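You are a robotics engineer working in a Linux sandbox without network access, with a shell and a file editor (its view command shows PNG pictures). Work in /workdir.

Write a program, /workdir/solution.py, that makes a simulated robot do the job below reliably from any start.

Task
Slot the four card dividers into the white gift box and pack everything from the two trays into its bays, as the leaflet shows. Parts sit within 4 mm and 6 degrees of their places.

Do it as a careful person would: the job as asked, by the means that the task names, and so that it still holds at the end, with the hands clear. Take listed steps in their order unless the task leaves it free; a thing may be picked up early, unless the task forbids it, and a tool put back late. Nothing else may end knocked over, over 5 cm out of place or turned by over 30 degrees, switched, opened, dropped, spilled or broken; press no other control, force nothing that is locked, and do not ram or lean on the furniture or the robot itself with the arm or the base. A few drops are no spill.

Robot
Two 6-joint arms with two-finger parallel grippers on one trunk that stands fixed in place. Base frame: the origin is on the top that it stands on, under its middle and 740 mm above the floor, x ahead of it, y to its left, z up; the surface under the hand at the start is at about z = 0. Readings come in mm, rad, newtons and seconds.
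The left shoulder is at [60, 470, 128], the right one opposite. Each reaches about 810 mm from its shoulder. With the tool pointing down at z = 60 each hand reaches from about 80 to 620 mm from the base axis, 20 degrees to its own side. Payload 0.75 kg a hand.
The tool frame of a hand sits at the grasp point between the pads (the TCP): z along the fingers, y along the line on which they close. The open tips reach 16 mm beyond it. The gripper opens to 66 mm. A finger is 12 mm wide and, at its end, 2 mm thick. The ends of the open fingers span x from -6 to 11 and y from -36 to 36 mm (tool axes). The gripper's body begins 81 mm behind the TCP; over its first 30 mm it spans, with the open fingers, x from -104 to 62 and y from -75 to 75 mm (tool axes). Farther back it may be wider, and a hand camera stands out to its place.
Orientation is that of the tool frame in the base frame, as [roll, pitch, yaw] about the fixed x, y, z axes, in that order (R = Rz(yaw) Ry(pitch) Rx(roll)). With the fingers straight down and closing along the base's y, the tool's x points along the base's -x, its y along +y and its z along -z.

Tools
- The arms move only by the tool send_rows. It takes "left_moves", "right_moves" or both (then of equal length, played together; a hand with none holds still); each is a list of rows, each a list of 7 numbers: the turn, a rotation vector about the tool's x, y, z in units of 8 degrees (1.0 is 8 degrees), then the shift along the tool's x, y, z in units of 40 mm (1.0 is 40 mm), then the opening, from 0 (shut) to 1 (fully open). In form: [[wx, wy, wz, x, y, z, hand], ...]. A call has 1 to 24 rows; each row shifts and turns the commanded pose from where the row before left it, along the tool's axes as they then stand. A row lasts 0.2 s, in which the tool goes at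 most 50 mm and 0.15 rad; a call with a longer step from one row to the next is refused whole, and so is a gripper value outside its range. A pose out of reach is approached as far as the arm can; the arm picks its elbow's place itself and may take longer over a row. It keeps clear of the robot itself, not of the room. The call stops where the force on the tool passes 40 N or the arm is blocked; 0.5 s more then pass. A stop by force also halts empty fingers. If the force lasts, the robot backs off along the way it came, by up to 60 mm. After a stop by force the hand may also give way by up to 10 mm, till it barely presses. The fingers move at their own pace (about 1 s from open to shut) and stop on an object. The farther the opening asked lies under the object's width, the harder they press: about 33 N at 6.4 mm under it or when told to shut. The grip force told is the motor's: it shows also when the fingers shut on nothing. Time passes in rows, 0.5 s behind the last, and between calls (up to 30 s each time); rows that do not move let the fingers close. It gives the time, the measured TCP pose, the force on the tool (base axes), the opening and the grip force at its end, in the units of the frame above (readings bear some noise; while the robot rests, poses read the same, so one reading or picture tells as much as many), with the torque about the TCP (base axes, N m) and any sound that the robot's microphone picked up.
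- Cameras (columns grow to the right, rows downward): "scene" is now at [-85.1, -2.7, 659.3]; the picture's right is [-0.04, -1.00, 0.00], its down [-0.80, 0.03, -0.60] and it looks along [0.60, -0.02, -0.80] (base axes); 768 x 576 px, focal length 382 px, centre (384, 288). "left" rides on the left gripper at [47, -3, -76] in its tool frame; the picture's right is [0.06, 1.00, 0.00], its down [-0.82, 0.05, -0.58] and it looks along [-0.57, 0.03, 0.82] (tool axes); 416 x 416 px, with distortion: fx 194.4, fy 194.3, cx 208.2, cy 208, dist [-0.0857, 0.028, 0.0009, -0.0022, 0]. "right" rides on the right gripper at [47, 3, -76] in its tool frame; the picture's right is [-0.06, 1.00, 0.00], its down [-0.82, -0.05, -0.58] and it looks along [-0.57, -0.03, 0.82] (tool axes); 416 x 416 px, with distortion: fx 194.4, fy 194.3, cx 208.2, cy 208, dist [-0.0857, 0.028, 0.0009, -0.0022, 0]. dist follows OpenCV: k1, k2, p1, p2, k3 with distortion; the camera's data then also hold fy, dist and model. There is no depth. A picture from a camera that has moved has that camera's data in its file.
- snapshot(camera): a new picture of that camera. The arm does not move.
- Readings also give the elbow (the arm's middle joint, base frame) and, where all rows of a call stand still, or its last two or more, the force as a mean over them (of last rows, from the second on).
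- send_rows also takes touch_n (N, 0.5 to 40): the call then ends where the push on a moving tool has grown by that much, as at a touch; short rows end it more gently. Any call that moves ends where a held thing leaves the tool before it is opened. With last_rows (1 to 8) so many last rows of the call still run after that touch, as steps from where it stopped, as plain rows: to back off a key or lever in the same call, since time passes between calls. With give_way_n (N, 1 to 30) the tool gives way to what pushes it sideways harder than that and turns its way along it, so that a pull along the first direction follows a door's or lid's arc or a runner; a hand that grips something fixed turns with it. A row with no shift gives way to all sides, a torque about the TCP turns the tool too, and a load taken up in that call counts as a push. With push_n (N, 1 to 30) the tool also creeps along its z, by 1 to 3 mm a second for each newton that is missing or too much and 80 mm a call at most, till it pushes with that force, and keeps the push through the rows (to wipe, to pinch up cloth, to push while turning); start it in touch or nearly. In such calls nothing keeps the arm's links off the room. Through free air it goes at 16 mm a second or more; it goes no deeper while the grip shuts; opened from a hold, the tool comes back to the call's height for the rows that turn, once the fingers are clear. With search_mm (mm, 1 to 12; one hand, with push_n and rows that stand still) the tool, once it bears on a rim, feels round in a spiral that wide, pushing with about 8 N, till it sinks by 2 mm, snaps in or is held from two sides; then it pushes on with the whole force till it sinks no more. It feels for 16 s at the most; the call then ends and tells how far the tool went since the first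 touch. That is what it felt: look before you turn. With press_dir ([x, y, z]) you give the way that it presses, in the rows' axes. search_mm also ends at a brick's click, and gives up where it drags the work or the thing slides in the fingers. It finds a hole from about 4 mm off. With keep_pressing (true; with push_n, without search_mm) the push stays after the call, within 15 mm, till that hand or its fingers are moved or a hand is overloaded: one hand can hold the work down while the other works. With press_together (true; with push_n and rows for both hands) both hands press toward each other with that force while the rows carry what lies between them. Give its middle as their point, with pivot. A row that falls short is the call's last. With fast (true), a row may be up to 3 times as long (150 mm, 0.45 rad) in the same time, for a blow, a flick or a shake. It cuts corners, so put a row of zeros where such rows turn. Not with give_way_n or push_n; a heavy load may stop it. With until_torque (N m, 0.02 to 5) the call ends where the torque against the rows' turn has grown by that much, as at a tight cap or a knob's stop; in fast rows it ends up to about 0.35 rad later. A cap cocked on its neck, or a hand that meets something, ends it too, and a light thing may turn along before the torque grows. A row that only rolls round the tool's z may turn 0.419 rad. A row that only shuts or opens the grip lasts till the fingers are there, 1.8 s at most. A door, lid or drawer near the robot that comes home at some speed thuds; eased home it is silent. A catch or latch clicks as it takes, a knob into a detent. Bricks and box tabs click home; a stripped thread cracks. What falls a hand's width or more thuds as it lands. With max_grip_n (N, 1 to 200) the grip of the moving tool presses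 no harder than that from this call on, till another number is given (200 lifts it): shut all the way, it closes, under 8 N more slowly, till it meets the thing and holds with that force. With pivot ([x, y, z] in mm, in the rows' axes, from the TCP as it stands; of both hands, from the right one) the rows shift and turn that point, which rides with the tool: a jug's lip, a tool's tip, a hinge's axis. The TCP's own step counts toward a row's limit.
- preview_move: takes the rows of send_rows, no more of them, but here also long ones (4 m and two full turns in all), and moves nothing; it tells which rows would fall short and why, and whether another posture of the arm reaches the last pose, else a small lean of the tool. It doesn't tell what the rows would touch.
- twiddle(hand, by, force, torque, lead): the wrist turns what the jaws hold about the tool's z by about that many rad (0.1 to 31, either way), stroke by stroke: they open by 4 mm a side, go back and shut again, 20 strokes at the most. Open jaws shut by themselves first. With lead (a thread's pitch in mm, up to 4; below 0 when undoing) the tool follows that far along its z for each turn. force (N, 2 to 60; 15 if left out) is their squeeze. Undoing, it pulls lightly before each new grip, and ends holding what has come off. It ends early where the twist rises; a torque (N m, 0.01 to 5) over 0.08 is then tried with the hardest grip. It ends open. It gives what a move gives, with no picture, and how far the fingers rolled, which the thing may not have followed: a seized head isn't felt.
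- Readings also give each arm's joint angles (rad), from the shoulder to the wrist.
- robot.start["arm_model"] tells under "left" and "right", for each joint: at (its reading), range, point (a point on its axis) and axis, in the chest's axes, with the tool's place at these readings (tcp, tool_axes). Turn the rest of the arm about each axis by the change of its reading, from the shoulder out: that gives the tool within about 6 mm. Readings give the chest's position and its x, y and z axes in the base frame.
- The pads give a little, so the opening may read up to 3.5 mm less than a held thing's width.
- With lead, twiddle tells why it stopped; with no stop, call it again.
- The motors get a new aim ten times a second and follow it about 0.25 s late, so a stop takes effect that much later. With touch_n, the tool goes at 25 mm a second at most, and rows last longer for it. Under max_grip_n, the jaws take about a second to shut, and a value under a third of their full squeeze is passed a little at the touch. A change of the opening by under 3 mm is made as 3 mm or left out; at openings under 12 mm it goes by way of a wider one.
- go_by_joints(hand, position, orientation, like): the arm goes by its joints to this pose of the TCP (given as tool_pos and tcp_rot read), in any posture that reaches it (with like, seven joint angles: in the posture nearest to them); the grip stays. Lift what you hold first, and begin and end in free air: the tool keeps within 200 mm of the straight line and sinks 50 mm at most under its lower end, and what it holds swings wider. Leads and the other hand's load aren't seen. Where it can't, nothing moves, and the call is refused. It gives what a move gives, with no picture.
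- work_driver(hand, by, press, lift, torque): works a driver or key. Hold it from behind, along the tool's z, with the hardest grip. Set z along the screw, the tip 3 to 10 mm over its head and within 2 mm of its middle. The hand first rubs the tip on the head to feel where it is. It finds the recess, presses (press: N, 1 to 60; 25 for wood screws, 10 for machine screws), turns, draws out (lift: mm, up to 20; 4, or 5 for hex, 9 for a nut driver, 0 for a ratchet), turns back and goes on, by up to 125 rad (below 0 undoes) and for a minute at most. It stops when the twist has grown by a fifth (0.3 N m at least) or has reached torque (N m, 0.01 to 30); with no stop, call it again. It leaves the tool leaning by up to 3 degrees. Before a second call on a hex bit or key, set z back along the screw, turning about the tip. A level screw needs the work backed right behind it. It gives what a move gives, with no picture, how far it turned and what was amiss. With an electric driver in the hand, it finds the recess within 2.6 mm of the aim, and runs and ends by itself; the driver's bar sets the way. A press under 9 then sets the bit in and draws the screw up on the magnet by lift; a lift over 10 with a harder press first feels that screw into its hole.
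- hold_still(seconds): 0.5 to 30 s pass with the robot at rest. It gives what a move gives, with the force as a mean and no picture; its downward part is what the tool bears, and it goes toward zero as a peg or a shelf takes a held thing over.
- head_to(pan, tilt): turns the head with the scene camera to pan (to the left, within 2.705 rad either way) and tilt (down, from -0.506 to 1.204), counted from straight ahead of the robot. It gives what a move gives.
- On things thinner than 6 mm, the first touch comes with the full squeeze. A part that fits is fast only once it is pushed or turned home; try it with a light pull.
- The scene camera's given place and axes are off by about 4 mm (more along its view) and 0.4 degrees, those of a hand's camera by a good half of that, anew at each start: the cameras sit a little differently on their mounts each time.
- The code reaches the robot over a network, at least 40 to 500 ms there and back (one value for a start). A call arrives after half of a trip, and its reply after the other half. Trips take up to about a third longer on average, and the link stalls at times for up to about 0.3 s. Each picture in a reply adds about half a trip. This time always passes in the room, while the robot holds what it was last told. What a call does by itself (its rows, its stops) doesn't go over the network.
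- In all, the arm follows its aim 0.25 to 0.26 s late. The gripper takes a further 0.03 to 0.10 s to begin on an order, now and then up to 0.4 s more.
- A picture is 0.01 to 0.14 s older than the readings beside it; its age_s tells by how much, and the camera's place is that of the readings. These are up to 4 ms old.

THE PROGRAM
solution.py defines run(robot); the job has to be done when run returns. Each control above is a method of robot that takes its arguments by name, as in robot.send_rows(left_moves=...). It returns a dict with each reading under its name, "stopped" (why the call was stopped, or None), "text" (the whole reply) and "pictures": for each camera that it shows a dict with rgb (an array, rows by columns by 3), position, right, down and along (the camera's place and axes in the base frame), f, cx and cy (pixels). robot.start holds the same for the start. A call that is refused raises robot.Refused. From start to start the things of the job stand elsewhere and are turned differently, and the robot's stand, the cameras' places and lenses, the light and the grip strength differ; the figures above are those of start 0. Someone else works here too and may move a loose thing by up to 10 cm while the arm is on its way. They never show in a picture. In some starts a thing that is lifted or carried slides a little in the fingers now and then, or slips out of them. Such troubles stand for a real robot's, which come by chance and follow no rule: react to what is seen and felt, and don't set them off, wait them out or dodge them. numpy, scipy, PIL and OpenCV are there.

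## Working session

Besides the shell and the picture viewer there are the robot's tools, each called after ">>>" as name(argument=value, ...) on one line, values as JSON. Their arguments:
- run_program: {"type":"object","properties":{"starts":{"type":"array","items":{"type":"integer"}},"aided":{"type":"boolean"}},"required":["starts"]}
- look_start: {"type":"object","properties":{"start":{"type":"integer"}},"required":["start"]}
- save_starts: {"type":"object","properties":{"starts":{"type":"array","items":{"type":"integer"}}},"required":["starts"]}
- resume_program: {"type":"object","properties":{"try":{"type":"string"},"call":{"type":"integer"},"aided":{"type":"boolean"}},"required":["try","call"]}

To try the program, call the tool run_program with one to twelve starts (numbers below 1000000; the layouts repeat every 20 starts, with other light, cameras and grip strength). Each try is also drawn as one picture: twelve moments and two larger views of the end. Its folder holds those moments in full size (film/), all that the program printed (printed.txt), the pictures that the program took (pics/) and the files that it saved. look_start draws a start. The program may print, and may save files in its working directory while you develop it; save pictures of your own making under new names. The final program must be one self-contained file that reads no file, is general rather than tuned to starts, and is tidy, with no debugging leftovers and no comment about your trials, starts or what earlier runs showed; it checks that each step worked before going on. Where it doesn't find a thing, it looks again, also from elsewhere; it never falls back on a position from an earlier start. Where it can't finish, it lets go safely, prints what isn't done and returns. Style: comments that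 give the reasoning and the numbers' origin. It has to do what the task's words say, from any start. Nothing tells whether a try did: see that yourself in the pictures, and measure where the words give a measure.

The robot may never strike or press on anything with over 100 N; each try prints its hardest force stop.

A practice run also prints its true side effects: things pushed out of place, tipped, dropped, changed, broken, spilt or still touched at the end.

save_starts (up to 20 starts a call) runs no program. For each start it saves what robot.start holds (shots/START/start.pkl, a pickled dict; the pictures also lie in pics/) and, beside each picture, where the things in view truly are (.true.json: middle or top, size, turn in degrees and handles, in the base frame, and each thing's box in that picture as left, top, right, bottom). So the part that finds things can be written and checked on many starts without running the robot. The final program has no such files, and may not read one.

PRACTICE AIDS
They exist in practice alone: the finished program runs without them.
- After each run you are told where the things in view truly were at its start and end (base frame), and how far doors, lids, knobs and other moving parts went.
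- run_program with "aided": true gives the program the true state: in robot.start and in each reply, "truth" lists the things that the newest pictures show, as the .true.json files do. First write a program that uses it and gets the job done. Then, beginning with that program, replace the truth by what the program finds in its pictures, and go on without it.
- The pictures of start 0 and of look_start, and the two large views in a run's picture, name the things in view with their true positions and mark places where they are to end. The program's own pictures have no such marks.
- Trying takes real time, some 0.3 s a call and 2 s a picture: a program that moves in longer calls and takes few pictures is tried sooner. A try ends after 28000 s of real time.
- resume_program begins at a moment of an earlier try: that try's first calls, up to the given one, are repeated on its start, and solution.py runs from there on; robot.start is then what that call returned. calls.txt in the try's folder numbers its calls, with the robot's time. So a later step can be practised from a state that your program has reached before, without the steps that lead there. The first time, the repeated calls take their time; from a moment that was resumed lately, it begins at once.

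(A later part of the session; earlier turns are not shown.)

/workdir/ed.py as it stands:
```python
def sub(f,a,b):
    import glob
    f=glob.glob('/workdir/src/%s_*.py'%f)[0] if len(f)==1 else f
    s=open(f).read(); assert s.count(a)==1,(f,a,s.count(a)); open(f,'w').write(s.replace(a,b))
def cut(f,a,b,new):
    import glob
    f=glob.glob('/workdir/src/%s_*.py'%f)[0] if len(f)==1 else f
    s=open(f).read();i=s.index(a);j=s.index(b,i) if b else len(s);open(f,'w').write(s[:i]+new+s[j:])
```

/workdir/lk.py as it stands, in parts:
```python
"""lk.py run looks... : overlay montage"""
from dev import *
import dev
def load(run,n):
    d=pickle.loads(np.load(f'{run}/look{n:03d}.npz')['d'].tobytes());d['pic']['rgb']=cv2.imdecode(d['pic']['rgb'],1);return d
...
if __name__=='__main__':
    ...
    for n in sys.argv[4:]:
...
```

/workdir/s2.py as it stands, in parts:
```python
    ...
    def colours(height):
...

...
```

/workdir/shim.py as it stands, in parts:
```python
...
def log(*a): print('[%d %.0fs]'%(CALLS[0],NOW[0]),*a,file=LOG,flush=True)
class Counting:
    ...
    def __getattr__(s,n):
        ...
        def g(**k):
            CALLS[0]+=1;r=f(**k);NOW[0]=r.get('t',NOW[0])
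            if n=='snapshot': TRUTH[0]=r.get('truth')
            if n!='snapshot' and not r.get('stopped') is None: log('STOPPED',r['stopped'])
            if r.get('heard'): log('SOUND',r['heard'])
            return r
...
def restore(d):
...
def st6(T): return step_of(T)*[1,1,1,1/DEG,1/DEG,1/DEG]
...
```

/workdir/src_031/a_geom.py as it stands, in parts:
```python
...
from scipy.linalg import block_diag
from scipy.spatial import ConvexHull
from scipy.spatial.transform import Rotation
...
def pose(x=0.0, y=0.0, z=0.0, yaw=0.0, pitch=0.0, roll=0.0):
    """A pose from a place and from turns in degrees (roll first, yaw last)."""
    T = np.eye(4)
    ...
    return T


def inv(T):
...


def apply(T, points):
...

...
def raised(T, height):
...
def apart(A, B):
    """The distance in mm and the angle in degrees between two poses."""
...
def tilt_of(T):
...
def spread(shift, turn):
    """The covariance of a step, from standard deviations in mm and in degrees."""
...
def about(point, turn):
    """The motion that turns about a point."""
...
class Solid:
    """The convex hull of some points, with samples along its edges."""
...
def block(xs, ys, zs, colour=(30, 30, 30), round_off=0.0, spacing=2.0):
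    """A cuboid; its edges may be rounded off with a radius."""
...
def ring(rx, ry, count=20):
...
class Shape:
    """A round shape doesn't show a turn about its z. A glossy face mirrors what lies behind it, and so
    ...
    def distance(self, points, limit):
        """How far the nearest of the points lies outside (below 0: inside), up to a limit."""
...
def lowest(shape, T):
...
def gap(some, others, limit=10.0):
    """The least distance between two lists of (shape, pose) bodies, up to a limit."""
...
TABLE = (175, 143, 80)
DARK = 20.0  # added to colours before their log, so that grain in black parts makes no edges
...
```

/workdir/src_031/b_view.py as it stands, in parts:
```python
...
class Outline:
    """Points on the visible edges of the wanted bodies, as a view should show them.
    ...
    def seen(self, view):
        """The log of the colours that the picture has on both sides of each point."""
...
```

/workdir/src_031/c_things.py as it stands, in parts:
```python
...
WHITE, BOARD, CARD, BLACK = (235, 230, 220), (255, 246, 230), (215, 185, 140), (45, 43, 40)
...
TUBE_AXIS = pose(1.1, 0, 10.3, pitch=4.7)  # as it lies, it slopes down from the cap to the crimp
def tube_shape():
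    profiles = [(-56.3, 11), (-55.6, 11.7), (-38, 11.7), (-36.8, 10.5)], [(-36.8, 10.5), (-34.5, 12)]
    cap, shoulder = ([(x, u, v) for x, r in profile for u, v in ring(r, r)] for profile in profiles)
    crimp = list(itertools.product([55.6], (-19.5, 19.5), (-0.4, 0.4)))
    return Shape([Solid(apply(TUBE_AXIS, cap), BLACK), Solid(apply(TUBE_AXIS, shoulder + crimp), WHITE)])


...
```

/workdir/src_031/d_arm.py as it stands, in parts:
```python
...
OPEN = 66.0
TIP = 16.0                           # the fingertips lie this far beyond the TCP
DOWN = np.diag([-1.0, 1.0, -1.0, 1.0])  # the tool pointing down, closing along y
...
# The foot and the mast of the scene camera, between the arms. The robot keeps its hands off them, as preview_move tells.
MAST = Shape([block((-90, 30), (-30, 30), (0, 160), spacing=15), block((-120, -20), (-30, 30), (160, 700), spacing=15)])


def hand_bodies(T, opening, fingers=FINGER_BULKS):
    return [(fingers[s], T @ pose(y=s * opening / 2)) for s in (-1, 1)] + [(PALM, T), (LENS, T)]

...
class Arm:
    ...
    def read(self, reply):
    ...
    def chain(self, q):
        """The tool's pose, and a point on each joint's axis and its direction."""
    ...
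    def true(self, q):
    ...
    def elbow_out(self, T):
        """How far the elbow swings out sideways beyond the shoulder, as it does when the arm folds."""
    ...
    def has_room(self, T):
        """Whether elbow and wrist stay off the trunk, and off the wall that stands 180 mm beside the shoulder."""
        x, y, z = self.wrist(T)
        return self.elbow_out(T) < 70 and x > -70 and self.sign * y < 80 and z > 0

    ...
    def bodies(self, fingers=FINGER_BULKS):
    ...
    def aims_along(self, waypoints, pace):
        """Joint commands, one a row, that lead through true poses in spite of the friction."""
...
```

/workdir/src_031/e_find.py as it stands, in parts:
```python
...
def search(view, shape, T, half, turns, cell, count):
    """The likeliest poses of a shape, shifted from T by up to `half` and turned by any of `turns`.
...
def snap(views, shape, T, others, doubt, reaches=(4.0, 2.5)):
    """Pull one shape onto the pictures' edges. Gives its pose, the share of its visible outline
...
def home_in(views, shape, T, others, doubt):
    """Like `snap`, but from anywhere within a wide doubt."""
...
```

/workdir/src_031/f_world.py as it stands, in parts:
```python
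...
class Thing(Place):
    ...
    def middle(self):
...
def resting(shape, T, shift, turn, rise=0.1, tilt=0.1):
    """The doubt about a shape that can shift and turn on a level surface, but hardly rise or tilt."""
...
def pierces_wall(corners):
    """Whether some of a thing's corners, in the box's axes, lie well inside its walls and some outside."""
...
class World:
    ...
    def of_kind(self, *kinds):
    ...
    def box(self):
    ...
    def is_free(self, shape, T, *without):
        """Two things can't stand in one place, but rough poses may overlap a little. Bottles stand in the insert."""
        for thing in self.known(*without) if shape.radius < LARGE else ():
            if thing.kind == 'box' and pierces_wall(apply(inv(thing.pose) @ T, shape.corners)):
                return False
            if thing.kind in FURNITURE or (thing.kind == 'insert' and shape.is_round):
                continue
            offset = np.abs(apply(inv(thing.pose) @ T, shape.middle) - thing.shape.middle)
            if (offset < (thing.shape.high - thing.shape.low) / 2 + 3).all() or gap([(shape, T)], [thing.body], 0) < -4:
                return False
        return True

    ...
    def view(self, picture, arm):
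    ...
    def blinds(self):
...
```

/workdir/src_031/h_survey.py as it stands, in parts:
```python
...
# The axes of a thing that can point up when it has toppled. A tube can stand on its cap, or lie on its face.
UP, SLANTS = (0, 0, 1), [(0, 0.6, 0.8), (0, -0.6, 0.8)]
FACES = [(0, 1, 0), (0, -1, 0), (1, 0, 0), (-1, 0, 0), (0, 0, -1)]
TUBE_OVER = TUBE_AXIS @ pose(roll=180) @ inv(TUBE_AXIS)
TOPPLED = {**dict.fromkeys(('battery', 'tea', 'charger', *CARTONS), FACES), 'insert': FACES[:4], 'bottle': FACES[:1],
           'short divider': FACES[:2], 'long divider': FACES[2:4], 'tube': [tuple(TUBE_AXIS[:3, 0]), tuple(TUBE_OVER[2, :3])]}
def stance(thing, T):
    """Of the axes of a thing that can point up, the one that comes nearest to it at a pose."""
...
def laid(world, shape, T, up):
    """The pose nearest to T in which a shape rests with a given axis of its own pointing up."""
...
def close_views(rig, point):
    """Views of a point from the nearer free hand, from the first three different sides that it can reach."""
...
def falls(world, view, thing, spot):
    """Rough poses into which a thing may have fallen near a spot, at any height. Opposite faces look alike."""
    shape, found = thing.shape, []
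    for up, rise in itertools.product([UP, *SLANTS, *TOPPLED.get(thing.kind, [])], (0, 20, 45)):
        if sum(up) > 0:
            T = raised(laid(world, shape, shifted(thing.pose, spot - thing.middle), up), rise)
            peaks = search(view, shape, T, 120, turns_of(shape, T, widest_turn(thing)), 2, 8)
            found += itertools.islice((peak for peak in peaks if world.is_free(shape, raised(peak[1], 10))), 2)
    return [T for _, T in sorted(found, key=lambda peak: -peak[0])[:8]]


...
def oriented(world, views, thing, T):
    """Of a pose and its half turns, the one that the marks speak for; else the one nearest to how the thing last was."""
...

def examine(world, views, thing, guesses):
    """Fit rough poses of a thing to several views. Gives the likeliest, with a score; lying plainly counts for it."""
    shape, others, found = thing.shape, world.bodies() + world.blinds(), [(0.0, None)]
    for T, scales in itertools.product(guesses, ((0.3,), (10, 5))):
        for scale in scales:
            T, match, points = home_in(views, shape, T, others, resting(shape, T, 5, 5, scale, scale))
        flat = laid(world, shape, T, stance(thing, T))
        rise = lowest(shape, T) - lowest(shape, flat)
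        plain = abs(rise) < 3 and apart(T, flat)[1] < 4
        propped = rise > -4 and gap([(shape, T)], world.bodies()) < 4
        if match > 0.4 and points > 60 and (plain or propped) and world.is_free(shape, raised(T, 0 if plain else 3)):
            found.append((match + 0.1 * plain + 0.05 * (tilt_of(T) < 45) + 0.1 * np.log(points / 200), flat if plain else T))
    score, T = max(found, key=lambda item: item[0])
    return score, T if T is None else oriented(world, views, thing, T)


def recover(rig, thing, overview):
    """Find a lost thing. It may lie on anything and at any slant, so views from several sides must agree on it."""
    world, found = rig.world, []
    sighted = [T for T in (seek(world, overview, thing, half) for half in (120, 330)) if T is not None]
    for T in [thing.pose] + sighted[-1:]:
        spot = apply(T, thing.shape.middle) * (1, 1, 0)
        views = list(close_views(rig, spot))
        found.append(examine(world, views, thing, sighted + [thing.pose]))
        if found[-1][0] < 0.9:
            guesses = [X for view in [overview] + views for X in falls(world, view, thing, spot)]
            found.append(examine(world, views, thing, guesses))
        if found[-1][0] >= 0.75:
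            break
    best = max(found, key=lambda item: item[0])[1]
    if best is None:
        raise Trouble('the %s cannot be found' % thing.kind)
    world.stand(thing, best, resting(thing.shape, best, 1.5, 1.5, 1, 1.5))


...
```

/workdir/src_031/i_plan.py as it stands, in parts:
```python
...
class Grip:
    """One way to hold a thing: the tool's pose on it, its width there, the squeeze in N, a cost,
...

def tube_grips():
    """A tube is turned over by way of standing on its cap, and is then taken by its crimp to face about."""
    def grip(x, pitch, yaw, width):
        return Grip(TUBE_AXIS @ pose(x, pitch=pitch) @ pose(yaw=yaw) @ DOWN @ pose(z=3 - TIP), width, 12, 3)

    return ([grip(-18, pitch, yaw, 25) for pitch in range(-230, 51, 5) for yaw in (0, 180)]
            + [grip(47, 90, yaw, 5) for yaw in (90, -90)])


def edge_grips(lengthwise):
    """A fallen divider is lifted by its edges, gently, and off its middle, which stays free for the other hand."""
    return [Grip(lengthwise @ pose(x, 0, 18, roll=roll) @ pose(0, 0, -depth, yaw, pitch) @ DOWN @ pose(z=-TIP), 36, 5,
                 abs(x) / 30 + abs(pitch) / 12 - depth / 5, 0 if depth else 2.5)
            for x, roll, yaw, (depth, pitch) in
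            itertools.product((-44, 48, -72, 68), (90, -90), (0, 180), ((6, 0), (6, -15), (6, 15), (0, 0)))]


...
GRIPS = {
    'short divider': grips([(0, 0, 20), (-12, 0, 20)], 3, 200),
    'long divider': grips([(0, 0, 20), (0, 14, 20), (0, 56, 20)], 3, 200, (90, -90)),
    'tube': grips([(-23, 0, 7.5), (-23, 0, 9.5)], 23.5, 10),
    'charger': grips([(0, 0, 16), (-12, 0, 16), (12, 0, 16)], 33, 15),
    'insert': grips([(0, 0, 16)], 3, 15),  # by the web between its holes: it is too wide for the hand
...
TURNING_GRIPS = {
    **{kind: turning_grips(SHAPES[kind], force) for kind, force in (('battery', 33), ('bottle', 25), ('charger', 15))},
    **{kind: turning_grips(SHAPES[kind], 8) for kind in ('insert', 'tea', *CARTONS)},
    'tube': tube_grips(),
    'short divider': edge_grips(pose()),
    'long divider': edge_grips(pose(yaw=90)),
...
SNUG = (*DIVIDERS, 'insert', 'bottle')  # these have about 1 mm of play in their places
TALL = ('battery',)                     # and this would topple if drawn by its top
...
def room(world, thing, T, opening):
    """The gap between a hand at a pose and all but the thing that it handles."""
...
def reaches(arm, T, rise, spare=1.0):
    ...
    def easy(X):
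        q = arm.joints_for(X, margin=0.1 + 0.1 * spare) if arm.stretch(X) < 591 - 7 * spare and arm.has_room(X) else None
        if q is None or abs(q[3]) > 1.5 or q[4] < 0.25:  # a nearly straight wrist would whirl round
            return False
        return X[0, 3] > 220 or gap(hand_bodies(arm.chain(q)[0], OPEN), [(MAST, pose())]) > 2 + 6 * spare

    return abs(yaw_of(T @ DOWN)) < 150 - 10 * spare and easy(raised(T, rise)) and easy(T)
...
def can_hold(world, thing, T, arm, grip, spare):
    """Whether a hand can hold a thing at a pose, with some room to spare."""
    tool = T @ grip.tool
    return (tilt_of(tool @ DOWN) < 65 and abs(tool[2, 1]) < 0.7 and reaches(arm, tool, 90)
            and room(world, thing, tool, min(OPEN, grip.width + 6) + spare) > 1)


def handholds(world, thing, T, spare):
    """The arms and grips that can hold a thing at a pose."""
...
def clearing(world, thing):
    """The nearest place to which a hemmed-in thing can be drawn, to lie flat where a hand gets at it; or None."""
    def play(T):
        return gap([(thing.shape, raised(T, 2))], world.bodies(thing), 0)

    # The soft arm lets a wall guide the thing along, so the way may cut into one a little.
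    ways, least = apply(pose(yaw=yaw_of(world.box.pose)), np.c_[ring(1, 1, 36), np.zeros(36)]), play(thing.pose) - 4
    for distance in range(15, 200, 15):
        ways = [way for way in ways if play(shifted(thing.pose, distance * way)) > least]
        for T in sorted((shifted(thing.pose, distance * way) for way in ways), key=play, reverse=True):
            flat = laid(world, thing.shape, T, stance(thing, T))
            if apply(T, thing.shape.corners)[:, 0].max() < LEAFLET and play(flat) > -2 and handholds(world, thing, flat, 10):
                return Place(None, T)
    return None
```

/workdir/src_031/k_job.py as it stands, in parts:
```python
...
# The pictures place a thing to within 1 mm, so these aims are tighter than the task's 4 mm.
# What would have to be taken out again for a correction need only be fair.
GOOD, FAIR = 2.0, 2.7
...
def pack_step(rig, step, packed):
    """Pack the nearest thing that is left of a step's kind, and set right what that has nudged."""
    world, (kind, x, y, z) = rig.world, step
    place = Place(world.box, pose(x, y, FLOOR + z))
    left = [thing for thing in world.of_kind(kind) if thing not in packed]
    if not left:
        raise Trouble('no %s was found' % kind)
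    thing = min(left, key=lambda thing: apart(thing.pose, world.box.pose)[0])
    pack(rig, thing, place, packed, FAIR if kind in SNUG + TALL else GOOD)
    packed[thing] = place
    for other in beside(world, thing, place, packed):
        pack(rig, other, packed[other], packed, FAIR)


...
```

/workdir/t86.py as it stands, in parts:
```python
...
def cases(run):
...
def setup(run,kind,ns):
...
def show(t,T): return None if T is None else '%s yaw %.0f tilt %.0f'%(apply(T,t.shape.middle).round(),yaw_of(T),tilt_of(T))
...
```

```bash
cd /workdir && export OMP_NUM_THREADS=1 OPENBLAS_NUM_THREADS=1 && sed -n '/^def cast/,/^def [a-z]/p' src/a_geom.py; cat > t91.py <<'EOF'
from lk import *
from scipy.optimize import minimize
S=[]
for run,ns in (('runs/031_start21',[(87,),(88,89,90),(91,),(93,),(94,95),(97,98,99)]),('runs/031_start27',[(68,),(70,)])):
  for g in ns:
    vs=[]
    for n in g:
        d=load(run,n);w=restore(d['after']);arm=next((x for x in w.arms if x.side==d['arm']),None);vs.append(w.view(d['pic'],arm))
    t=min(w.of_kind('tube'),key=lambda t:t.middle[0]);S.append((vs,t.pose,w.bodies(t)+(w.blinds() if len(g)==1 else [])))
for run in ('030_start32','030_start25','030_start31','030_start33'):
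    L=open('runs/%s/log.txt'%run).read().split('== take tube')
    for part in L[1:3]:
        import re
        for n in re.findall(r'look (\d+)',part)[:2]:
            d=load('runs/'+run,int(n));w=restore(d['after']);arm=next((x for x in w.arms if x.side==d['arm']),None);t=min(w.of_kind('tube'),key=lambda t:np.linalg.norm(t.middle-arm.pose[:3,3]))
            S.append(([w.view(d['pic'],arm)],t.pose,w.bodies(t)+w.blinds()))
def shape(p):
    profiles = [(-56.3, p[0]-.7), (-55.6, p[0]), (-38, p[0]), (-36.8, 10.5)], [(-36.8, 10.5), (-34.5, p[1])]
    cap, shoulder = ([(x, u, v) for x, r in profile for u, v in ring(r, r)] for profile in profiles)
    mid=[(10,u,v) for u,v in ring(p[2],p[3])]
    crimp = list(itertools.product([p[6]], (-p[4], p[4]), (-p[5], p[5])))
    return Shape([Solid(apply(TUBE_AXIS, cap), BLACK), Solid(apply(TUBE_AXIS, shoulder + mid+ crimp), WHITE)])
def score(p):
    s=shape(p);return np.array([snap(v,s,T,o,spread(1,1),(2.5,2))[1] for v,T,o in S])
p=np.array([11.7,12,15.5,6,19.5,.4,55.6]);b=score(p);print(b.round(2).tolist(),b.mean())
for rnd,st in enumerate((1,.5)):
  for i in (3,5,1,4,2,0,6):
    for sg in (1,-1):
        ok=False
        while True:
            q=p.copy();q[i]+=sg*st*(.5 if i in(0,1,5) else 1);c=score(q)
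            if c.mean()>b.mean()+.001: p,b,ok=q,c,True
            else: break
        if ok: break
  print(p.tolist(),b.round(2).tolist(),b.mean(),flush=True)
EOF
timeout 550 python3 t91.py | cut -c1-300
```

```text
def cast(bodies, origin, rays):
    """Trace unit rays through (shape, pose) bodies and onto the table.

    Gives the depth, the number of the body hit (-1: none), the log of the colour there, and how much
    the face looks up. The light comes from above, so that makes it brighter.
    """
    depth = np.where(rays[:, 2] < -1e-3, -origin[2] / np.minimum(rays[:, 2], -1e-3), np.inf)
    owner, up = np.full(len(rays), -1), np.ones(len(rays))
    colour = np.tile(TABLE, (len(rays), 1)).astype(float)
    for number, (shape, T) in enumerate(bodies):
        close = np.flatnonzero(near_sphere(origin, rays, apply(T, shape.middle), shape.radius))
        if not len(close):
            continue
        start, local = apply(inv(T), origin), rays[close] @ T[:3, :3]
        for solid in shape.solids:
            near = near_sphere(start, local, solid.middle, solid.radius)
            if near.any():
                far, normal = solid.enter(start, local[near])
                first = (far < depth[close[near]]) & ((normal * local[near]).sum(1) < -shape.gloss)
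                some = close[near][first]
                depth[some], owner[some] = far[first], number
                colour[some], up[some] = solid.colour, np.maximum(normal[first] @ T[2, :3], 0)
    return depth, owner, np.log(colour * (0.55 + 0.45 * up)[:, None] + DARK), up
[0.61, 0.35, 0.16, 0.14, 0.25, 0.33, 0.55, 0.55, 0.81, 0.83, 0.89, 0.8, 0.9, 0.75, 0.86, 0.76, 0.88, 0.87, 0.88, 0.85, 0.9, 0.85, 0.9, 0.7] 0.6821377686271886
[11.7, 12.5, 15.5, 6.0, 19.5, -0.09999999999999998, 54.6] [0.53, 0.31, 0.2, 0.17, 0.24, 0.35, 0.49, 0.51, 0.86, 0.84, 0.92, 0.91, 0.94, 0.93, 0.85, 0.86, 0.86, 0.84, 0.92, 0.89, 0.86, 0.84, 0.92, 0.87] 0.7054164855453923
[11.95, 12.25, 15.5, 6.0, 19.5, -0.09999999999999998, 54.6] [0.55, 0.31, 0.21, 0.19, 0.25, 0.37, 0.48, 0.5, 0.86, 0.84, 0.96, 0.96, 0.94, 0.94, 0.86, 0.88, 0.96, 0.92, 0.96, 0.95, 0.9, 0.88, 0.95, 0.9] 0.7294964324636336
```

```bash
cd /workdir && export OMP_NUM_THREADS=1 OPENBLAS_NUM_THREADS=1 && grep -n "DARK\b.*=\|TABLE\b.*=" src/*.py | head -4; sed -n '/^def telling_change/,/^class/p' src/b_view.py; cat > t90.py <<'EOF'
from lk import *
for run,kind,ns in (('runs/031_start21','tube',(87,89,92,94,95,96,97,98,99)),):
  for n in ns:
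    d=load(run,n);w=restore(d['after']);arm=next((x for x in w.arms if x.side==d['arm']),None);v=w.view(d['pic'],arm)
    t=min(w.of_kind(kind),key=lambda t:t.middle[0]);b=[t.body]+w.bodies(t)+w.blinds();o=Outline(v,b,[0],2.0)
    own=(o.owners==0)&(o.colours.min(2)>4.5);dk=(o.owners==0)&~own;tb=o.owners<0;s=np.exp(o.seen(v));c=np.exp(o.colours)
    print(n,*['%s %s/%s'%(k,np.median(s[m],0).round(),np.median(c[m],0).round()) for k,m in(('white',own),('dark',dk),('bg',tb))])
EOF
timeout 500 python3 t90.py | cut -c1-200;  rm -f v/a.png; python3 zm.py 4 340 031s21:89:110,-220,60:60 031s21:92:110,-220,60:60 031s21:97:110,-220,60:60 031s21:99:110,-220,60:80
```

```text
src/a_geom.py:226:TABLE = (175, 143, 80)
src/a_geom.py:227:DARK = 20.0  # added to colours before their log, so that grain in black parts makes no edges
def telling_change(changes):
    """The mix of colour channels that best shows each of some changes of log colour.

    A shadow easily reverses a small change of brightness, so there the change of hue counts.
    Deep shade reverses a large one too, so a strong change of hue counts alone.
    """
    bright = changes.mean(1, keepdims=True)
    hue = changes - bright
    size = np.linalg.norm(hue, axis=1, keepdims=True)
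    share = (size < 0.53) * bright ** 4 / (bright ** 4 + np.clip(size, 1e-4, 0.15) ** 4)
    return unit(hue + share * bright) / np.sqrt(3)


class Outline:
87 white [175. 157. 130.]/[149. 147. 141.] dark [53. 47. 37.]/[45. 44. 42.] bg [164. 149. 108.]/[195. 163. 100.]
89 white [183. 163. 130.]/[163. 160. 154.] dark [96. 78. 48.]/[45. 44. 42.] bg [134. 113.  79.]/[195. 163. 100.]
92 white [121. 107.  76.]/[163. 160. 153.] dark [79. 65. 40.]/[45. 44. 42.] bg [130. 109.  71.]/[195. 163. 100.]
94 white [167. 149. 110.]/[163. 160. 154.] dark [76. 62. 36.]/[45. 44. 42.] bg [154. 133.  91.]/[195. 163. 100.]
95 white [143. 121.  87.]/[149. 147. 141.] dark [65. 55. 36.]/[45. 44. 42.] bg [133. 122.  90.]/[195. 163. 100.]
96 white [225. 208. 178.]/[162. 159. 153.] dark [93. 78. 47.]/[45. 44. 42.] bg [219. 191. 127.]/[195. 163. 100.]
97 white [156. 135. 110.]/[162. 159. 153.] dark [71. 57. 35.]/[45. 44. 42.] bg [181. 151.  98.]/[195. 163. 100.]
98 white [159. 140. 114.]/[163. 160. 154.] dark [91. 73. 47.]/[45. 44. 42.] bg [134. 110.  72.]/[195. 163. 100.]
99 white [157. 139. 114.]/[149. 147. 141.] dark [58. 50. 32.]/[45. 44. 42.] bg [204. 173. 114.]/[195. 163. 100.]
```

View /workdir/v/a.png

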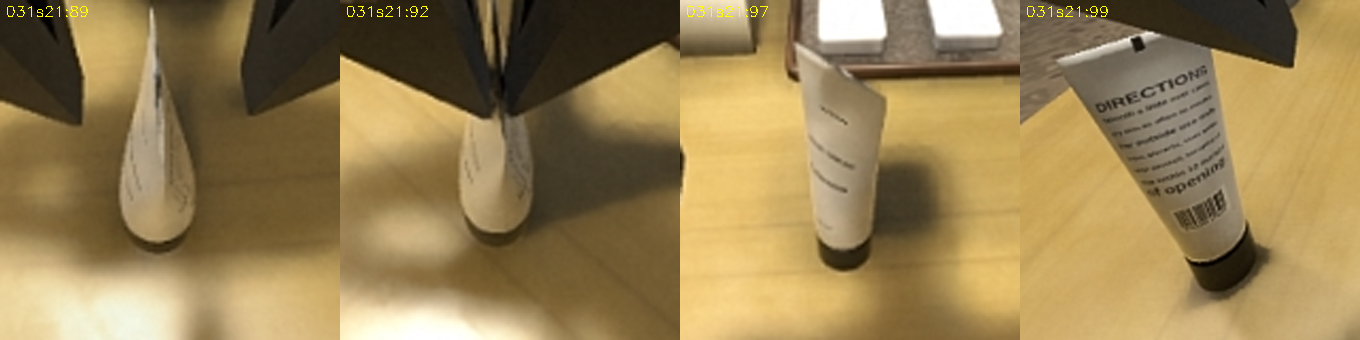

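```bash
cd /workdir && export OMP_NUM_THREADS=1 OPENBLAS_NUM_THREADS=1 && python3 - <<'EOF'
from ed import *
sub('a',"""    return depth, owner, np.log(colour * (0.55 + 0.45 * up)[:, None] + DARK), up""",
"""    light = np.log(colour * (0.55 + 0.45 * up)[:, None] + DARK)
    # In front of the trays the table is bare, and upright faces of white or black things take on its tan.
    tanned = (np.minimum(depth, 1e4) * rays[:, 0] < 185 - origin[0]) & (np.ptp(colour, axis=1) < 30)
    return depth, owner, light + (0.4 * (1 - up) * tanned)[:, None] * (np.log(TABLE) - light), up""")
sub('t91.py',"p=np.array([11.7,12,15.5,6,19.5,.4,55.6])","p=np.array([11.95,12.25,15,5,19.5,.4,55.1])")
EOF
timeout 550 python3 t91.py | cut -c1-300
```

```text
[0.65, 0.45, 0.44, 0.34, 0.44, 0.56, 0.47, 0.51, 0.85, 0.85, 0.94, 0.92, 0.93, 0.92, 0.88, 0.86, 0.95, 0.9, 0.96, 0.95, 0.9, 0.88, 0.94, 0.94] 0.7678117032544157
[11.95, 12.25, 15.0, 5.0, 19.5, -0.09999999999999998, 54.1] [0.51, 0.44, 0.56, 0.46, 0.43, 0.56, 0.48, 0.5, 0.86, 0.85, 0.96, 0.94, 0.95, 0.95, 0.87, 0.92, 0.96, 0.94, 0.96, 0.95, 0.89, 0.88, 0.96, 0.95] 0.7803034444173554
[11.95, 12.25, 15.0, 5.0, 19.5, -0.09999999999999998, 54.6] [0.63, 0.44, 0.53, 0.47, 0.44, 0.59, 0.48, 0.5, 0.86, 0.84, 0.95, 0.94, 0.94, 0.94, 0.88, 0.88, 0.96, 0.92, 0.96, 0.95, 0.9, 0.88, 0.95, 0.95] 0.7829615026443554
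```

```bash
cd /workdir && export OMP_NUM_THREADS=1 OPENBLAS_NUM_THREADS=1 && python3 - <<'EOF'
from ed import *
sub('c',"[(-56.3, 11), (-55.6, 11.7), (-38, 11.7), (-36.8, 10.5)], [(-36.8, 10.5), (-34.5, 12)]","[(-56.3, 11.3), (-55.6, 12), (-38, 12), (-36.8, 10.5)], [(-36.8, 10.5), (-34.5, 12.25)]")
sub('c',"itertools.product([55.6], (-19.5, 19.5), (-0.4, 0.4))","itertools.product([55.1], (-19.5, 19.5), (-0.2, 0.2))")
sub('shim.py',"            if r.get('heard')","            if 'out of reach' in r['text']: log('TEXT',r['text'][:400])\n            if r.get('heard')")
EOF
cat > t90.py <<'EOF'
from lk import *
d=load('runs/031_start25',81);w=restore(d['after'])
class R(Rig):
    def __init__(s): s.world=w;s.arms=w.arms
    def move(s,arm,way,pace=40):
        arm.aim=arm.q.copy();A=arm.aims_along(way,pace)
        for a in A[::3]+A[-1:]: T=arm.chain(a)[0];print('  ',a.round(2).tolist(),T[:3,3].round(),round(gap(hand_bodies(T,66),[(Shape([block((-45,45),(-45,45),(0,170))]),pose(60,-470))],200)))
        arm.q=A[-1]-arm.sag;arm.pose=arm.true(arm.q);print()
    def look(s,a): pass
list(close_views(R(),np.array([245,-382,0.])))
EOF
python3 t90.py
```

```text
   [-0.15, -0.38, 1.94, 0.03, 1.55, -0.1] [ 307. -501.  233.] 171
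   [0.27, -0.52, 2.13, 0.0, 1.41, 0.32] [ 278. -410.  207.] 101
   [0.81, -0.42, 2.2, -0.11, 1.24, 0.9] [ 247. -302.  167.] 103
   [0.89, -0.39, 2.18, -0.13, 1.21, 0.98] [ 244. -281.  167.] 99

   [0.89, -0.37, 2.17, -0.13, 1.21, 0.99] [ 246. -279.  165.] 101
   [0.8, -0.43, 2.21, -0.08, 1.17, 0.63] [ 254. -293.  169.] 118
   [0.71, -0.45, 2.22, -0.03, 1.15, 0.32] [ 259. -305.  169.] 103
   [0.6, -0.51, 2.26, 0.03, 1.17, -0.02] [ 259. -328.  169.] 103
   [0.2, -0.69, 2.37, 0.15, 1.29, -0.81] [ 237. -403.  168.] 61
   [-0.06, -0.72, 2.39, 0.19, 1.38, -1.25] [ 227. -441.  168.] 51
   [-0.06, -0.72, 2.39, 0.19, 1.38, -1.25] [ 227. -441.  168.] 51

   [-0.06, -0.74, 2.4, 0.2, 1.38, -1.25] [ 224. -441.  168.] 48
   [-0.22, -0.92, 2.53, 0.31, 1.38, -1.17] [ 198. -440.  158.] 24
   [-0.65, -1.22, 2.67, 0.46, 1.52, -1.26] [ 168. -441.  146.] 2
   [-1.6, -1.35, 2.75, 0.51, 1.94, -1.94] [ 152. -446.  131.] -13
   [-1.6, -1.35, 2.75, 0.51, 1.94, -1.94] [ 152. -446.  131.] -13
```

```bash
cd /workdir && export OMP_NUM_THREADS=1 OPENBLAS_NUM_THREADS=1 && python3 - <<'EOF'
from ed import *
sub('d',"""spacing=15)])


def hand_bodies""","""spacing=15)])
SHOULDER = Shape([block((-55, 55), (-55, 55), (0, 170), spacing=15)])


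def hand_bodies""")
sub('d',"return self.elbow_out(T) < 70 and x > -70 and self.sign * y < 80 and z > 0","return self.elbow_out(T) < 70 and x > -70 and self.sign * y < 80 and z > 0 and np.hypot(x, y) > 90")
sub('i',"""        return X[0, 3] > 220 or gap(hand_bodies(arm.chain(q)[0], OPEN), [(MAST, pose())]) > 2 + 6 * spare
""","""        trunk = [(MAST, pose()), (SHOULDER, arm.foot)]
        return X[0, 3] > 220 or gap(hand_bodies(arm.chain(q)[0], OPEN), trunk) > 2 + 6 * spare
""")
EOF
grep -E "look|examine" runs/031_start24/log.txt | awk -F'[][ ]' '$2>=52 && $2<=62' | cut -c1-80; rm -f v/a.png;  python3 zm.py 4 345 031s24:21:380,200,30:70 031s24:22:380,200,30:130 031s24:23:380,200,30:130 031s24:24:380,200,30:130; cat t86.py
```

```text
[56 115s] look 20 scene fit 0.77 innov 0.1 0.01 
[58 121s] look 21 left fit 0.79 innov 0.7 0.06 
[60 126s] look 22 left fit 0.76 innov 0.4 0.14 
[62 129s] look 23 left fit 0.72 innov 0.2 0.14 
[62 129s] examine 1 0.00
[62 129s] examine 32 0.99
"""t86.py run... : replay the recoveries"""
from lk import *
import re
RN={v:k for k,v in NAMES.items()}
def cases(run):
    L=open(run+'/log.txt').read().split('\n');seen=set()
    for i,l in enumerate(L):
        m=re.search(r'RECOVERED ([a-z ]+) \d|TROUBLE the ([a-z ]+) cannot be found',l)
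        if not m: continue
        kind=m[1] or m[2];j=max(k for k in range(i) if ' scene fit' in L[k]);tk=sum('== take' in x or '== ease' in x for x in L[:i])
        if (kind,tk) in seen: continue
        seen.add((kind,tk));ns=[int(x) for x in re.findall(r'look (\d+) ',' '.join(L[j:i]))];yield kind,ns
def setup(run,kind,ns):
    ds=[load(run,n) for n in ns[1:4]];views=[]
    for d in ds:
        w=restore(d['after']);views.append(w.view(d['pic'],next(a for a in w.arms if a.side==d['arm'])))
    t=[t for t in w.of_kind(kind) if t.lost][0];tr=[]
    for d in ds+[load(run,ns[0])]:
        x=d['truth'] or [];tr+=[q for q in (x['things'] if isinstance(x,dict) else x) if q['name']==RN.get(kind) and all(np.linalg.norm(o.middle-q['centre'])>8 for o in w.of_kind(kind) if o is not t)]
    return w,views,t,tr and tr[0]
def show(t,T): return None if T is None else '%s yaw %.0f tilt %.0f'%(apply(T,t.shape.middle).round(),yaw_of(T),tilt_of(T))
if __name__=='__main__':
  for run in sum((sorted(glob.glob('runs/%s'%r)) for r in sys.argv[1:]),[]):
    for kind,ns in cases(run):
        w,views,t,tr=setup(run,kind,ns);t0=time.time();spot=t.middle*(1,1,0)
        a=examine(w,views,t,[t.pose]);b=examine(w,views,t,[X for v in views for X in falls(w,v,t,spot)])
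        print(run[5:],ns[1],kind,'%.0fs'%(time.time()-t0),'first %.2f'%a[0],'| %.2f'%b[0],show(t,b[1]),'| true',tr and (tr['centre'],tr['yaw']+90*(kind!='short divider'),tr['tilt']),flush=True)
```

View /workdir/v/a.png

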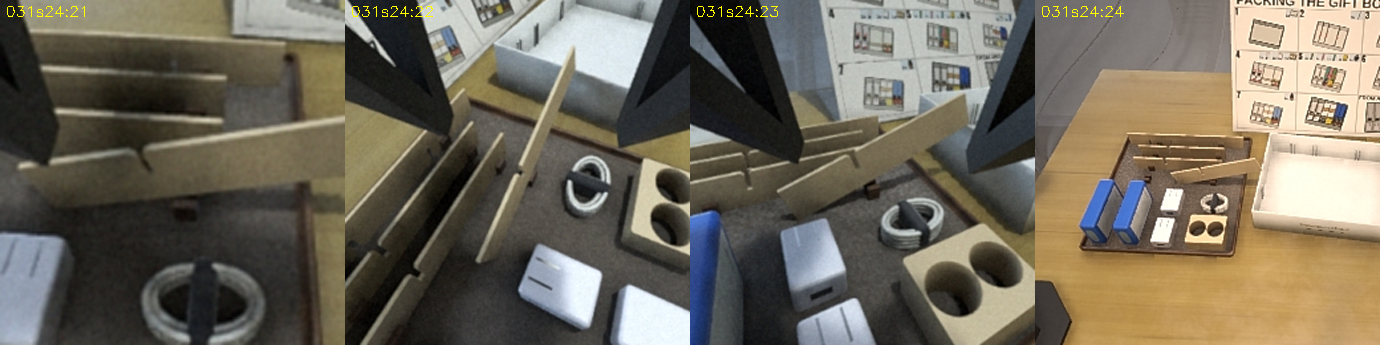

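```bash
cd /workdir && export OMP_NUM_THREADS=1 OPENBLAS_NUM_THREADS=1 && python3 - <<'EOF'
from ed import *
sub('f',"""            offset = np.abs(apply(inv(thing.pose) @ T, shape.middle) - thing.shape.middle)
            if (offset < (thing.shape.high - thing.shape.low) / 2 + 3).all() or gap([(shape, T)], [thing.body], 0) < -4:
                return False
""","""            X = inv(thing.pose) @ T
            offset, core = np.abs(apply(X, shape.middle) - thing.shape.middle), apply(X, 0.7 * shape.frame + 0.3 * shape.middle)
            if ((offset < (thing.shape.high - thing.shape.low) / 2 + 3).all() or thing.shape.distance(core, 0) < -1
                    or gap([(shape, T)], [thing.body], 0) < -4):
                return False
""")
sub('h',"UP, SLANTS = (0, 0, 1), [(0, 0.6, 0.8), (0, -0.6, 0.8)]\n","UP = (0, 0, 1)\n")
sub('h',"""    shape, found = thing.shape, []
    for up, rise in itertools.product([UP, *SLANTS, *TOPPLED.get(thing.kind, [])], (0, 20, 45)):
""","""    shape, found = thing.shape, []
    # Propped up by one end, a thing slants less than when it leans sideways.
    slants = [pose(yaw=90 * (thing.kind == 'long divider'), **{axis: side * angle})[:3, 2]
              for axis, angle in (('pitch', 17), ('roll', 37)) for side in (1, -1)]
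    for up, rise in itertools.product([UP, *map(tuple, slants), *TOPPLED.get(thing.kind, [])], (0, 20, 45)):
""")
sub('t86.py',"a=examine(w,views,t,[t.pose]);b=examine(w,views,t,[X for v in views for X in falls(w,v,t,spot)])","d=load(run,ns[0]);ov=w.view(d['pic'],None);a=examine(w,views,t,[t.pose]);b=examine(w,views,t,[X for v in [ov]+views for X in falls(w,v,t,spot)])")
EOF
(timeout 550 python3 t86.py 031_start24 031_start23 > o1.txt 2>&1 &)
cat > t90.py <<'EOF'
from lk import *
import re
L=open('runs/031_start20/log.txt').read().split('\n')
i=[k for k,l in enumerate(L) if '== ease tube' in l][0];print('\n'.join(l[:140] for l in L[i-3:i+30] if 'force' not in l)[:1800])
n=int(re.search(r'look (\d+)',' '.join(L[i:]))[1]);w=restore(load('runs/031_start20',n)['before']);t=max(w.of_kind('tube'),key=lambda t:t.middle[1])
G=GRIPS['tube']+TURNING_GRIPS['tube']
print(st6(inv(w.box.pose)@t.pose),len(handholds(w,t,t.pose,0)))
c=clearing(w,t);print(c.pose[:3,3]-t.pose[:3,3],[(a.side,G.index(g)) for a,g in handholds(w,t,c.pose,10)])
print([(x.kind,apply(inv(w.box.pose),x.middle)) for x in w.things if np.linalg.norm(x.middle-t.middle)<200])
EOF
python3 t90.py; rm -f v/a.png;  python3 zm.py 3 400 031s20:66:415,-165,10:130 031s20:67:415,-165,10:130 031s20:68:415,-165,10:130
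```

```text
[207 365s] examine 32 0.95
[207 365s] RECOVERED tube 41 s [ 413.5 -164.6    6.9] yaw 7 tilt 171 TRUE [   4.4 -146.7    5.4] yaw -4 tilt 169 est [   5.2 -147.     7.3]
[207 365s] route 0.4 s None
[207 365s] == ease tube [-14.6   2.7   2.4   0.    0.    0. ]
[209 398s] look 69 right fit 0.75 innov 0.7 0.16 
[209 398s]  follow tube 0.89/131 on 1.00 TRUE [   4.4 -146.7    5.3] yaw -4 tilt 169 est [   5.3 -146.9    6.9]
[223 426s]  drag [14.1  4.5  0. ] went [24.3  6.2  0. ]
[227 432s] look 70 right fit 0.68 innov 0.8 0.16 
[227 432s]  follow tube 0.90/128 on 1.00 TRUE [  29.  -146.3    5.3] yaw -4 tilt 169 est [  29.4 -146.9    5.6]
[227 432s] EASED tube 0.90/128 [10.  -0.1 -0.1 -0.1  0.  -0.6]
[227 432s] TROUBLE no hand can take the tube to its place
[231 439s] look 71 scene fit 0.79 innov 0.2 0.01 
[231 439s] SEEK tube 0.90 [-0.1  1.  -0.2 -0.  -0.   0. ]
[231 439s] SEEK tube 0.90 False
[233 445s] look 72 right fit 0.83 innov 0.4 0.12 
[235 449s] look 73 right fit 0.81 innov 0.3 0.14 
[237 452s] look 74 right fit 0.83 innov 0.3 0.08 
[237 452s] examine 2 0.89
[237 452s] examine 32 0.94
[237 452s] RECOVERED tube 41 s [ 437.3 -158.9    6.9] yaw 8 tilt 171 TRUE [  29.  -146.3    5.4] yaw -4 tilt 169 est [  29.4 -147.3    7.3]
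[237 452s] route 0.4 s None
[237 452s] == ease tube [14.8 -0.  -2.4  0.   0.   0. ]
[239 485s] look 75 right fit 0.71 innov 0.6 0.25 
[239 485s]  follow tube 0.90/130 on 1.00 TRUE [  28.9 -146.3    5.4] yaw -4 tilt 169 est [  29.6 -147.1    6.9]
[254 515s]  drag [-15.2  -2.3   0. ] went [-24.7  -6.8  -0. ]
[   7.16 -147.17   21.   -178.92    8.43   14.71] 0
[14.28  4.6   0.  ] [('right', 47), ('right', 49), ('right', 51), ('right', 53), ('right', 55)]
[('box', array([ 0.,  0., 31.])), ('tray', array([ -93.19, -300.64,    6.3 ])), ('dental kit', array([ -23.5 , -326.04,   13.13])), ('short divider', array([ -0.03, -56.64,  22.09])), ('tube', array([ -15.07, -270.38,   17.8 ])), ('tube', array([   4.95, -147.  ,    7.31])), ('towel', array([-154.95, -259.64,   13.82])), ('towel', array([-142.47, -190.38,   13.56]))]
```

View /workdir/v/a.png

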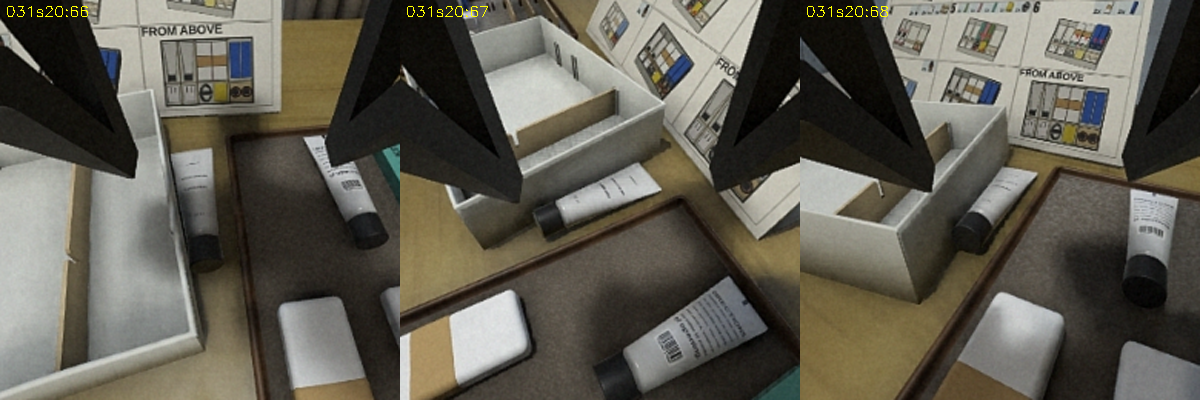

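```bash
cd /workdir && export OMP_NUM_THREADS=1 OPENBLAS_NUM_THREADS=1 && python3 - <<'EOF'
from ed import *
sub('i',"""            and room(world, thing, tool, min(OPEN, grip.width + 6) + spare) > 1)""",
"""            and all(room(world, thing, tool, min(OPEN, grip.width + 6) + more) > 1 for more in {-6, 0, spare}))""")
cut('i',"def tube_grips():","def edge_grips",'''def tube_grips():
    """A tube is turned over by way of standing on its cap, and is then taken by its crimp to face about.
    By the round cap, a hand can take it while leaning away from a wall."""
    def grip(x, pitch, yaw, roll=0, width=25):
        return Grip(TUBE_AXIS @ pose(x, roll=roll) @ pose(pitch=pitch) @ pose(yaw=yaw) @ DOWN @ pose(z=3 - TIP), width, 12, 3)

    return ([grip(-18, *angles) for angles in itertools.product(range(-230, 51, 5), (0, 180))]
            + [grip(-46, *angles) for angles in itertools.product((0, -15, 15), (0, 180), (22, -22, 158, -158))]
            + [grip(47, 90, yaw, width=5) for yaw in (90, -90)])


''')
sub('k',"FAIR if kind in SNUG + TALL else GOOD","FAIR if kind in (*SNUG, *TALL, 'tube') else GOOD")
sub('k',"# What would have to be taken out again for a correction need only be fair.","# What rolls, or would have to be taken out again for a correction, need only be fair.")
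EOF
python3 t90.py | tail -3 | cut -c1-250; cat o1.txt
```

```text
[   7.16 -147.17   21.   -178.92    8.43   14.71] 0
[23.68 18.42  0.  ] [('right', 37), ('right', 39), ('right', 41), ('right', 43), ('right', 45), ('right', 47), ('right', 49), ('right', 51), ('right', 53), ('right', 55)]
[('box', array([ 0.,  0., 31.])), ('tray', array([ -93.19, -300.64,    6.3 ])), ('dental kit', array([ -23.5 , -326.04,   13.13])), ('short divider', array([ -0.03, -56.64,  22.09])), ('tube', array([ -15.07, -270.38,   17.8 ])), ('tube', array([   4
```

```bash
cd /workdir && export OMP_NUM_THREADS=1 OPENBLAS_NUM_THREADS=1 && python3 - <<'EOF'
from ed import *
sub('i',"""        return gap([(thing.shape, raised(T, 2))], world.bodies(thing), 0)
""","""        through = pierces_wall(apply(inv(world.box.pose) @ T, thing.shape.corners))
        return gap([(thing.shape, raised(T, 2))], world.bodies(thing), 0) - 10 * through
""")
EOF
python3 t90.py | tail -2 | head -1| cut -c1-250; sleep 100; cat o1.txt
```

```text
[254 515s]  drag [-15.2  -2.3   0. ] went [-24.7  -6.8  -0. ]
031_start24 21 short divider 69s first 0.00 | 1.01 [413. 269.  24.] yaw -90 tilt 24 | true ([372.0, 178.0, 50.0], -91.0, 19)
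031_start24 41 dental kit 37s first 0.00 | 1.16 [ 430. -357.   12.] yaw 0 tilt 0 | true []Traceback (most recent call last):
  File "/workdir/t90.py", line 8, in <module>
    c=clearing(w,t);print(c.pose[:3,3]-t.pose[:3,3],[(a.side,G.index(g)) for a,g in handholds(w,t,c.pose,10)])
                          ^^^^^^
AttributeError: 'NoneType' object has no attribute 'pose'
```

```bash
cd /workdir && export OMP_NUM_THREADS=1 OPENBLAS_NUM_THREADS=1 && python3 - <<'EOF'
from ed import *
sub('f',"""            X = inv(thing.pose) @ T
            offset, core = np.abs(apply(X, shape.middle) - thing.shape.middle), apply(X, 0.7 * shape.frame + 0.3 * shape.middle)
            if ((offset < (thing.shape.high - thing.shape.low) / 2 + 3).all() or thing.shape.distance(core, 0) < -1
                    or gap([(shape, T)], [thing.body], 0) < -4):
                return False
""","""            offset = np.abs(apply(inv(thing.pose) @ T, shape.middle) - thing.shape.middle)
            if (offset < (thing.shape.high - thing.shape.low) / 2 + 3).all() or gap([(shape, T)], [thing.body], 0) < -4:
                return False
""")
cut('h',"def examine(","def recover",'''def examine(world, views, thing, guesses):
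    """Fit rough poses of a thing to several views. Gives the likeliest, with a score; lying plainly counts for it."""
    def borrowed(T):
        """The share of the outline that lies on the edges of known things, and so proves nothing."""
        return np.hstack([tree.query(Outline(view, [(shape, T)] + others, [0]).uv)[0] < 2
                          for view, tree in zip(views, edges)]).mean()

    shape, others, found = thing.shape, world.bodies() + world.blinds(), [(0.0, None)]
    edges = [KDTree(Outline(view, others, range(len(world.bodies())), 1.5).uv) for view in views]
    for T, scales in itertools.product(guesses, ((0.3,), (10, 5))):
        for scale in scales:
            T, match, points = home_in(views, shape, T, others, resting(shape, T, 5, 5, scale, scale))
        flat = laid(world, shape, T, stance(thing, T))
        rise = lowest(shape, T) - lowest(shape, flat)
        plain = abs(rise) < 3 and apart(T, flat)[1] < 4
        propped = rise > -4 and gap([(shape, T)], world.bodies()) < 4
        if match > 0.4 and points > 60 and (plain or propped) and world.is_free(shape, raised(T, 0 if plain else 3)):
            bonus = 0.1 * plain + 0.05 * (tilt_of(T) < 45) + 0.1 * np.log(points / 200) - max(0, borrowed(T) - 0.2)
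            found.append((match + bonus, flat if plain else T))
    score, T = max(found, key=lambda item: item[0])
    return score, T if T is None else oriented(world, views, thing, T)


''')
sub('a',"from scipy.spatial import ConvexHull","from scipy.spatial import ConvexHull, KDTree")
sub('i',"for distance in range(15, 200, 15):","for distance in (5, 10, *range(15, 200, 15)):")
sub('i',"handholds(world, thing, flat, 10)","handholds(world, thing, flat, 4)")
EOF
python3 t90.py | tail -2 | head -1| cut -c1-250
cat > t91.py <<'EOF'
from t86 import *
import dev,inspect
run='runs/'+sys.argv[1];kind,ns=list(cases(run))[int(sys.argv[2])];w,views,t,tr=setup(run,kind,ns);ov=w.view(load(run,ns[0])['pic'],None);print(tr and (tr['centre'],tr['yaw'],tr['tilt']))
for v in [ov]+views:
    for X in falls(w,v,t,t.middle*(1,1,0)):
        s,T=examine(w,views,t,[X]);print(show(t,X),'->','%.2f'%s,show(t,T))
    print()
EOF
timeout 500 python3 t91.py 031_start24 0
```

```text
[254 515s]  drag [-15.2  -2.3   0. ] went [-24.7  -6.8  -0. ]
([372.0, 178.0, 50.0], -91.0, 19)
[407. 263.  39.] yaw -91 tilt 37 -> 0.00 None
[387. 255.  64.] yaw -91 tilt 37 -> 0.00 None
[387. 265.  64.] yaw -91 tilt 37 -> 0.00 None
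[421. 269.  19.] yaw -89 tilt 37 -> 0.00 None
[407. 273.  39.] yaw -91 tilt 37 -> 0.09 [413. 267.  23.] yaw -90 tilt 23
[455. 271.  19.] yaw -91 tilt 37 -> 0.12 [452. 268.  20.] yaw -90 tilt 36
[399. 105.  39.] yaw -4 tilt 37 -> 0.00 None
[445. 101.  39.] yaw -4 tilt 37 -> 0.00 None

[413. 173.  19.] yaw -74 tilt 37 -> 0.56 [410. 177.  19.] yaw 105 tilt 37
[277. 109.  64.] yaw -93 tilt 37 -> 0.00 None
[375. 179.  64.] yaw -74 tilt 37 -> 0.63 [374. 178.  64.] yaw 105 tilt 37
[391. 191.  39.] yaw -74 tilt 37 -> 0.66 [392. 184.  40.] yaw -75 tilt 37
[389. 199.  39.] yaw -74 tilt 37 -> 0.66 [392. 184.  40.] yaw -75 tilt 37
[269.  57.  48.] yaw -91 tilt 17 -> 0.00 None
[273.  93.  48.] yaw -93 tilt 17 -> 0.00 None
[271.  93.  68.] yaw -95 tilt 17 -> 0.00 None

[411. 261.  19.] yaw -89 tilt 37 -> 0.17 [413. 264.  24.] yaw -90 tilt 25
[437. 269.  39.] yaw -91 tilt 37 -> 0.11 [446. 267.  24.] yaw -90 tilt 29
[411. 279.  19.] yaw -91 tilt 37 -> 0.14 [413. 267.  23.] yaw -90 tilt 23
[403. 249.  39.] yaw -89 tilt 37 -> 0.26 [413. 252.  24.] yaw -90 tilt 24
[391. 247.  64.] yaw -91 tilt 37 -> 0.00 None
[391. 265.  64.] yaw -91 tilt 37 -> 0.00 None
[313. 133.  19.] yaw -2 tilt 37 -> 0.00 None
[397. 263.  42.] yaw -91 tilt 0 -> 0.00 None

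[401. 259.  51.] yaw -91 tilt 90 -> 0.01 [421. 266.  39.] yaw -89 tilt 91
[361. 207.  48.] yaw -88 tilt 17 -> 0.99 [369. 180.  50.] yaw -90 tilt 19
[401. 251.  51.] yaw -91 tilt 90 -> 0.00 None
[363. 201.  48.] yaw -88 tilt 17 -> 1.00 [369. 180.  50.] yaw -90 tilt 19
[355. 161.  68.] yaw -88 tilt 17 -> 0.85 [369. 160.  57.] yaw -90 tilt 19
[385. 245.  93.] yaw -2 tilt 17 -> 0.00 None
[427. 275.  19.] yaw -91 tilt 37 -> 0.00 None
[427. 283.  19.] yaw -91 tilt 37 -> 0.23 [413. 269.  24.] yaw -90 tilt 24
Traceback (most recent call last):
  File "/workdir/t90.py", line 8, in <module>
    c=clearing(w,t);print(c.pose[:3,3]-t.pose[:3,3],[(a.side,G.index(g)) for a,g in handholds(w,t,c.pose,10)])
                          ^^^^^^
AttributeError: 'NoneType' object has no attribute 'pose'
```

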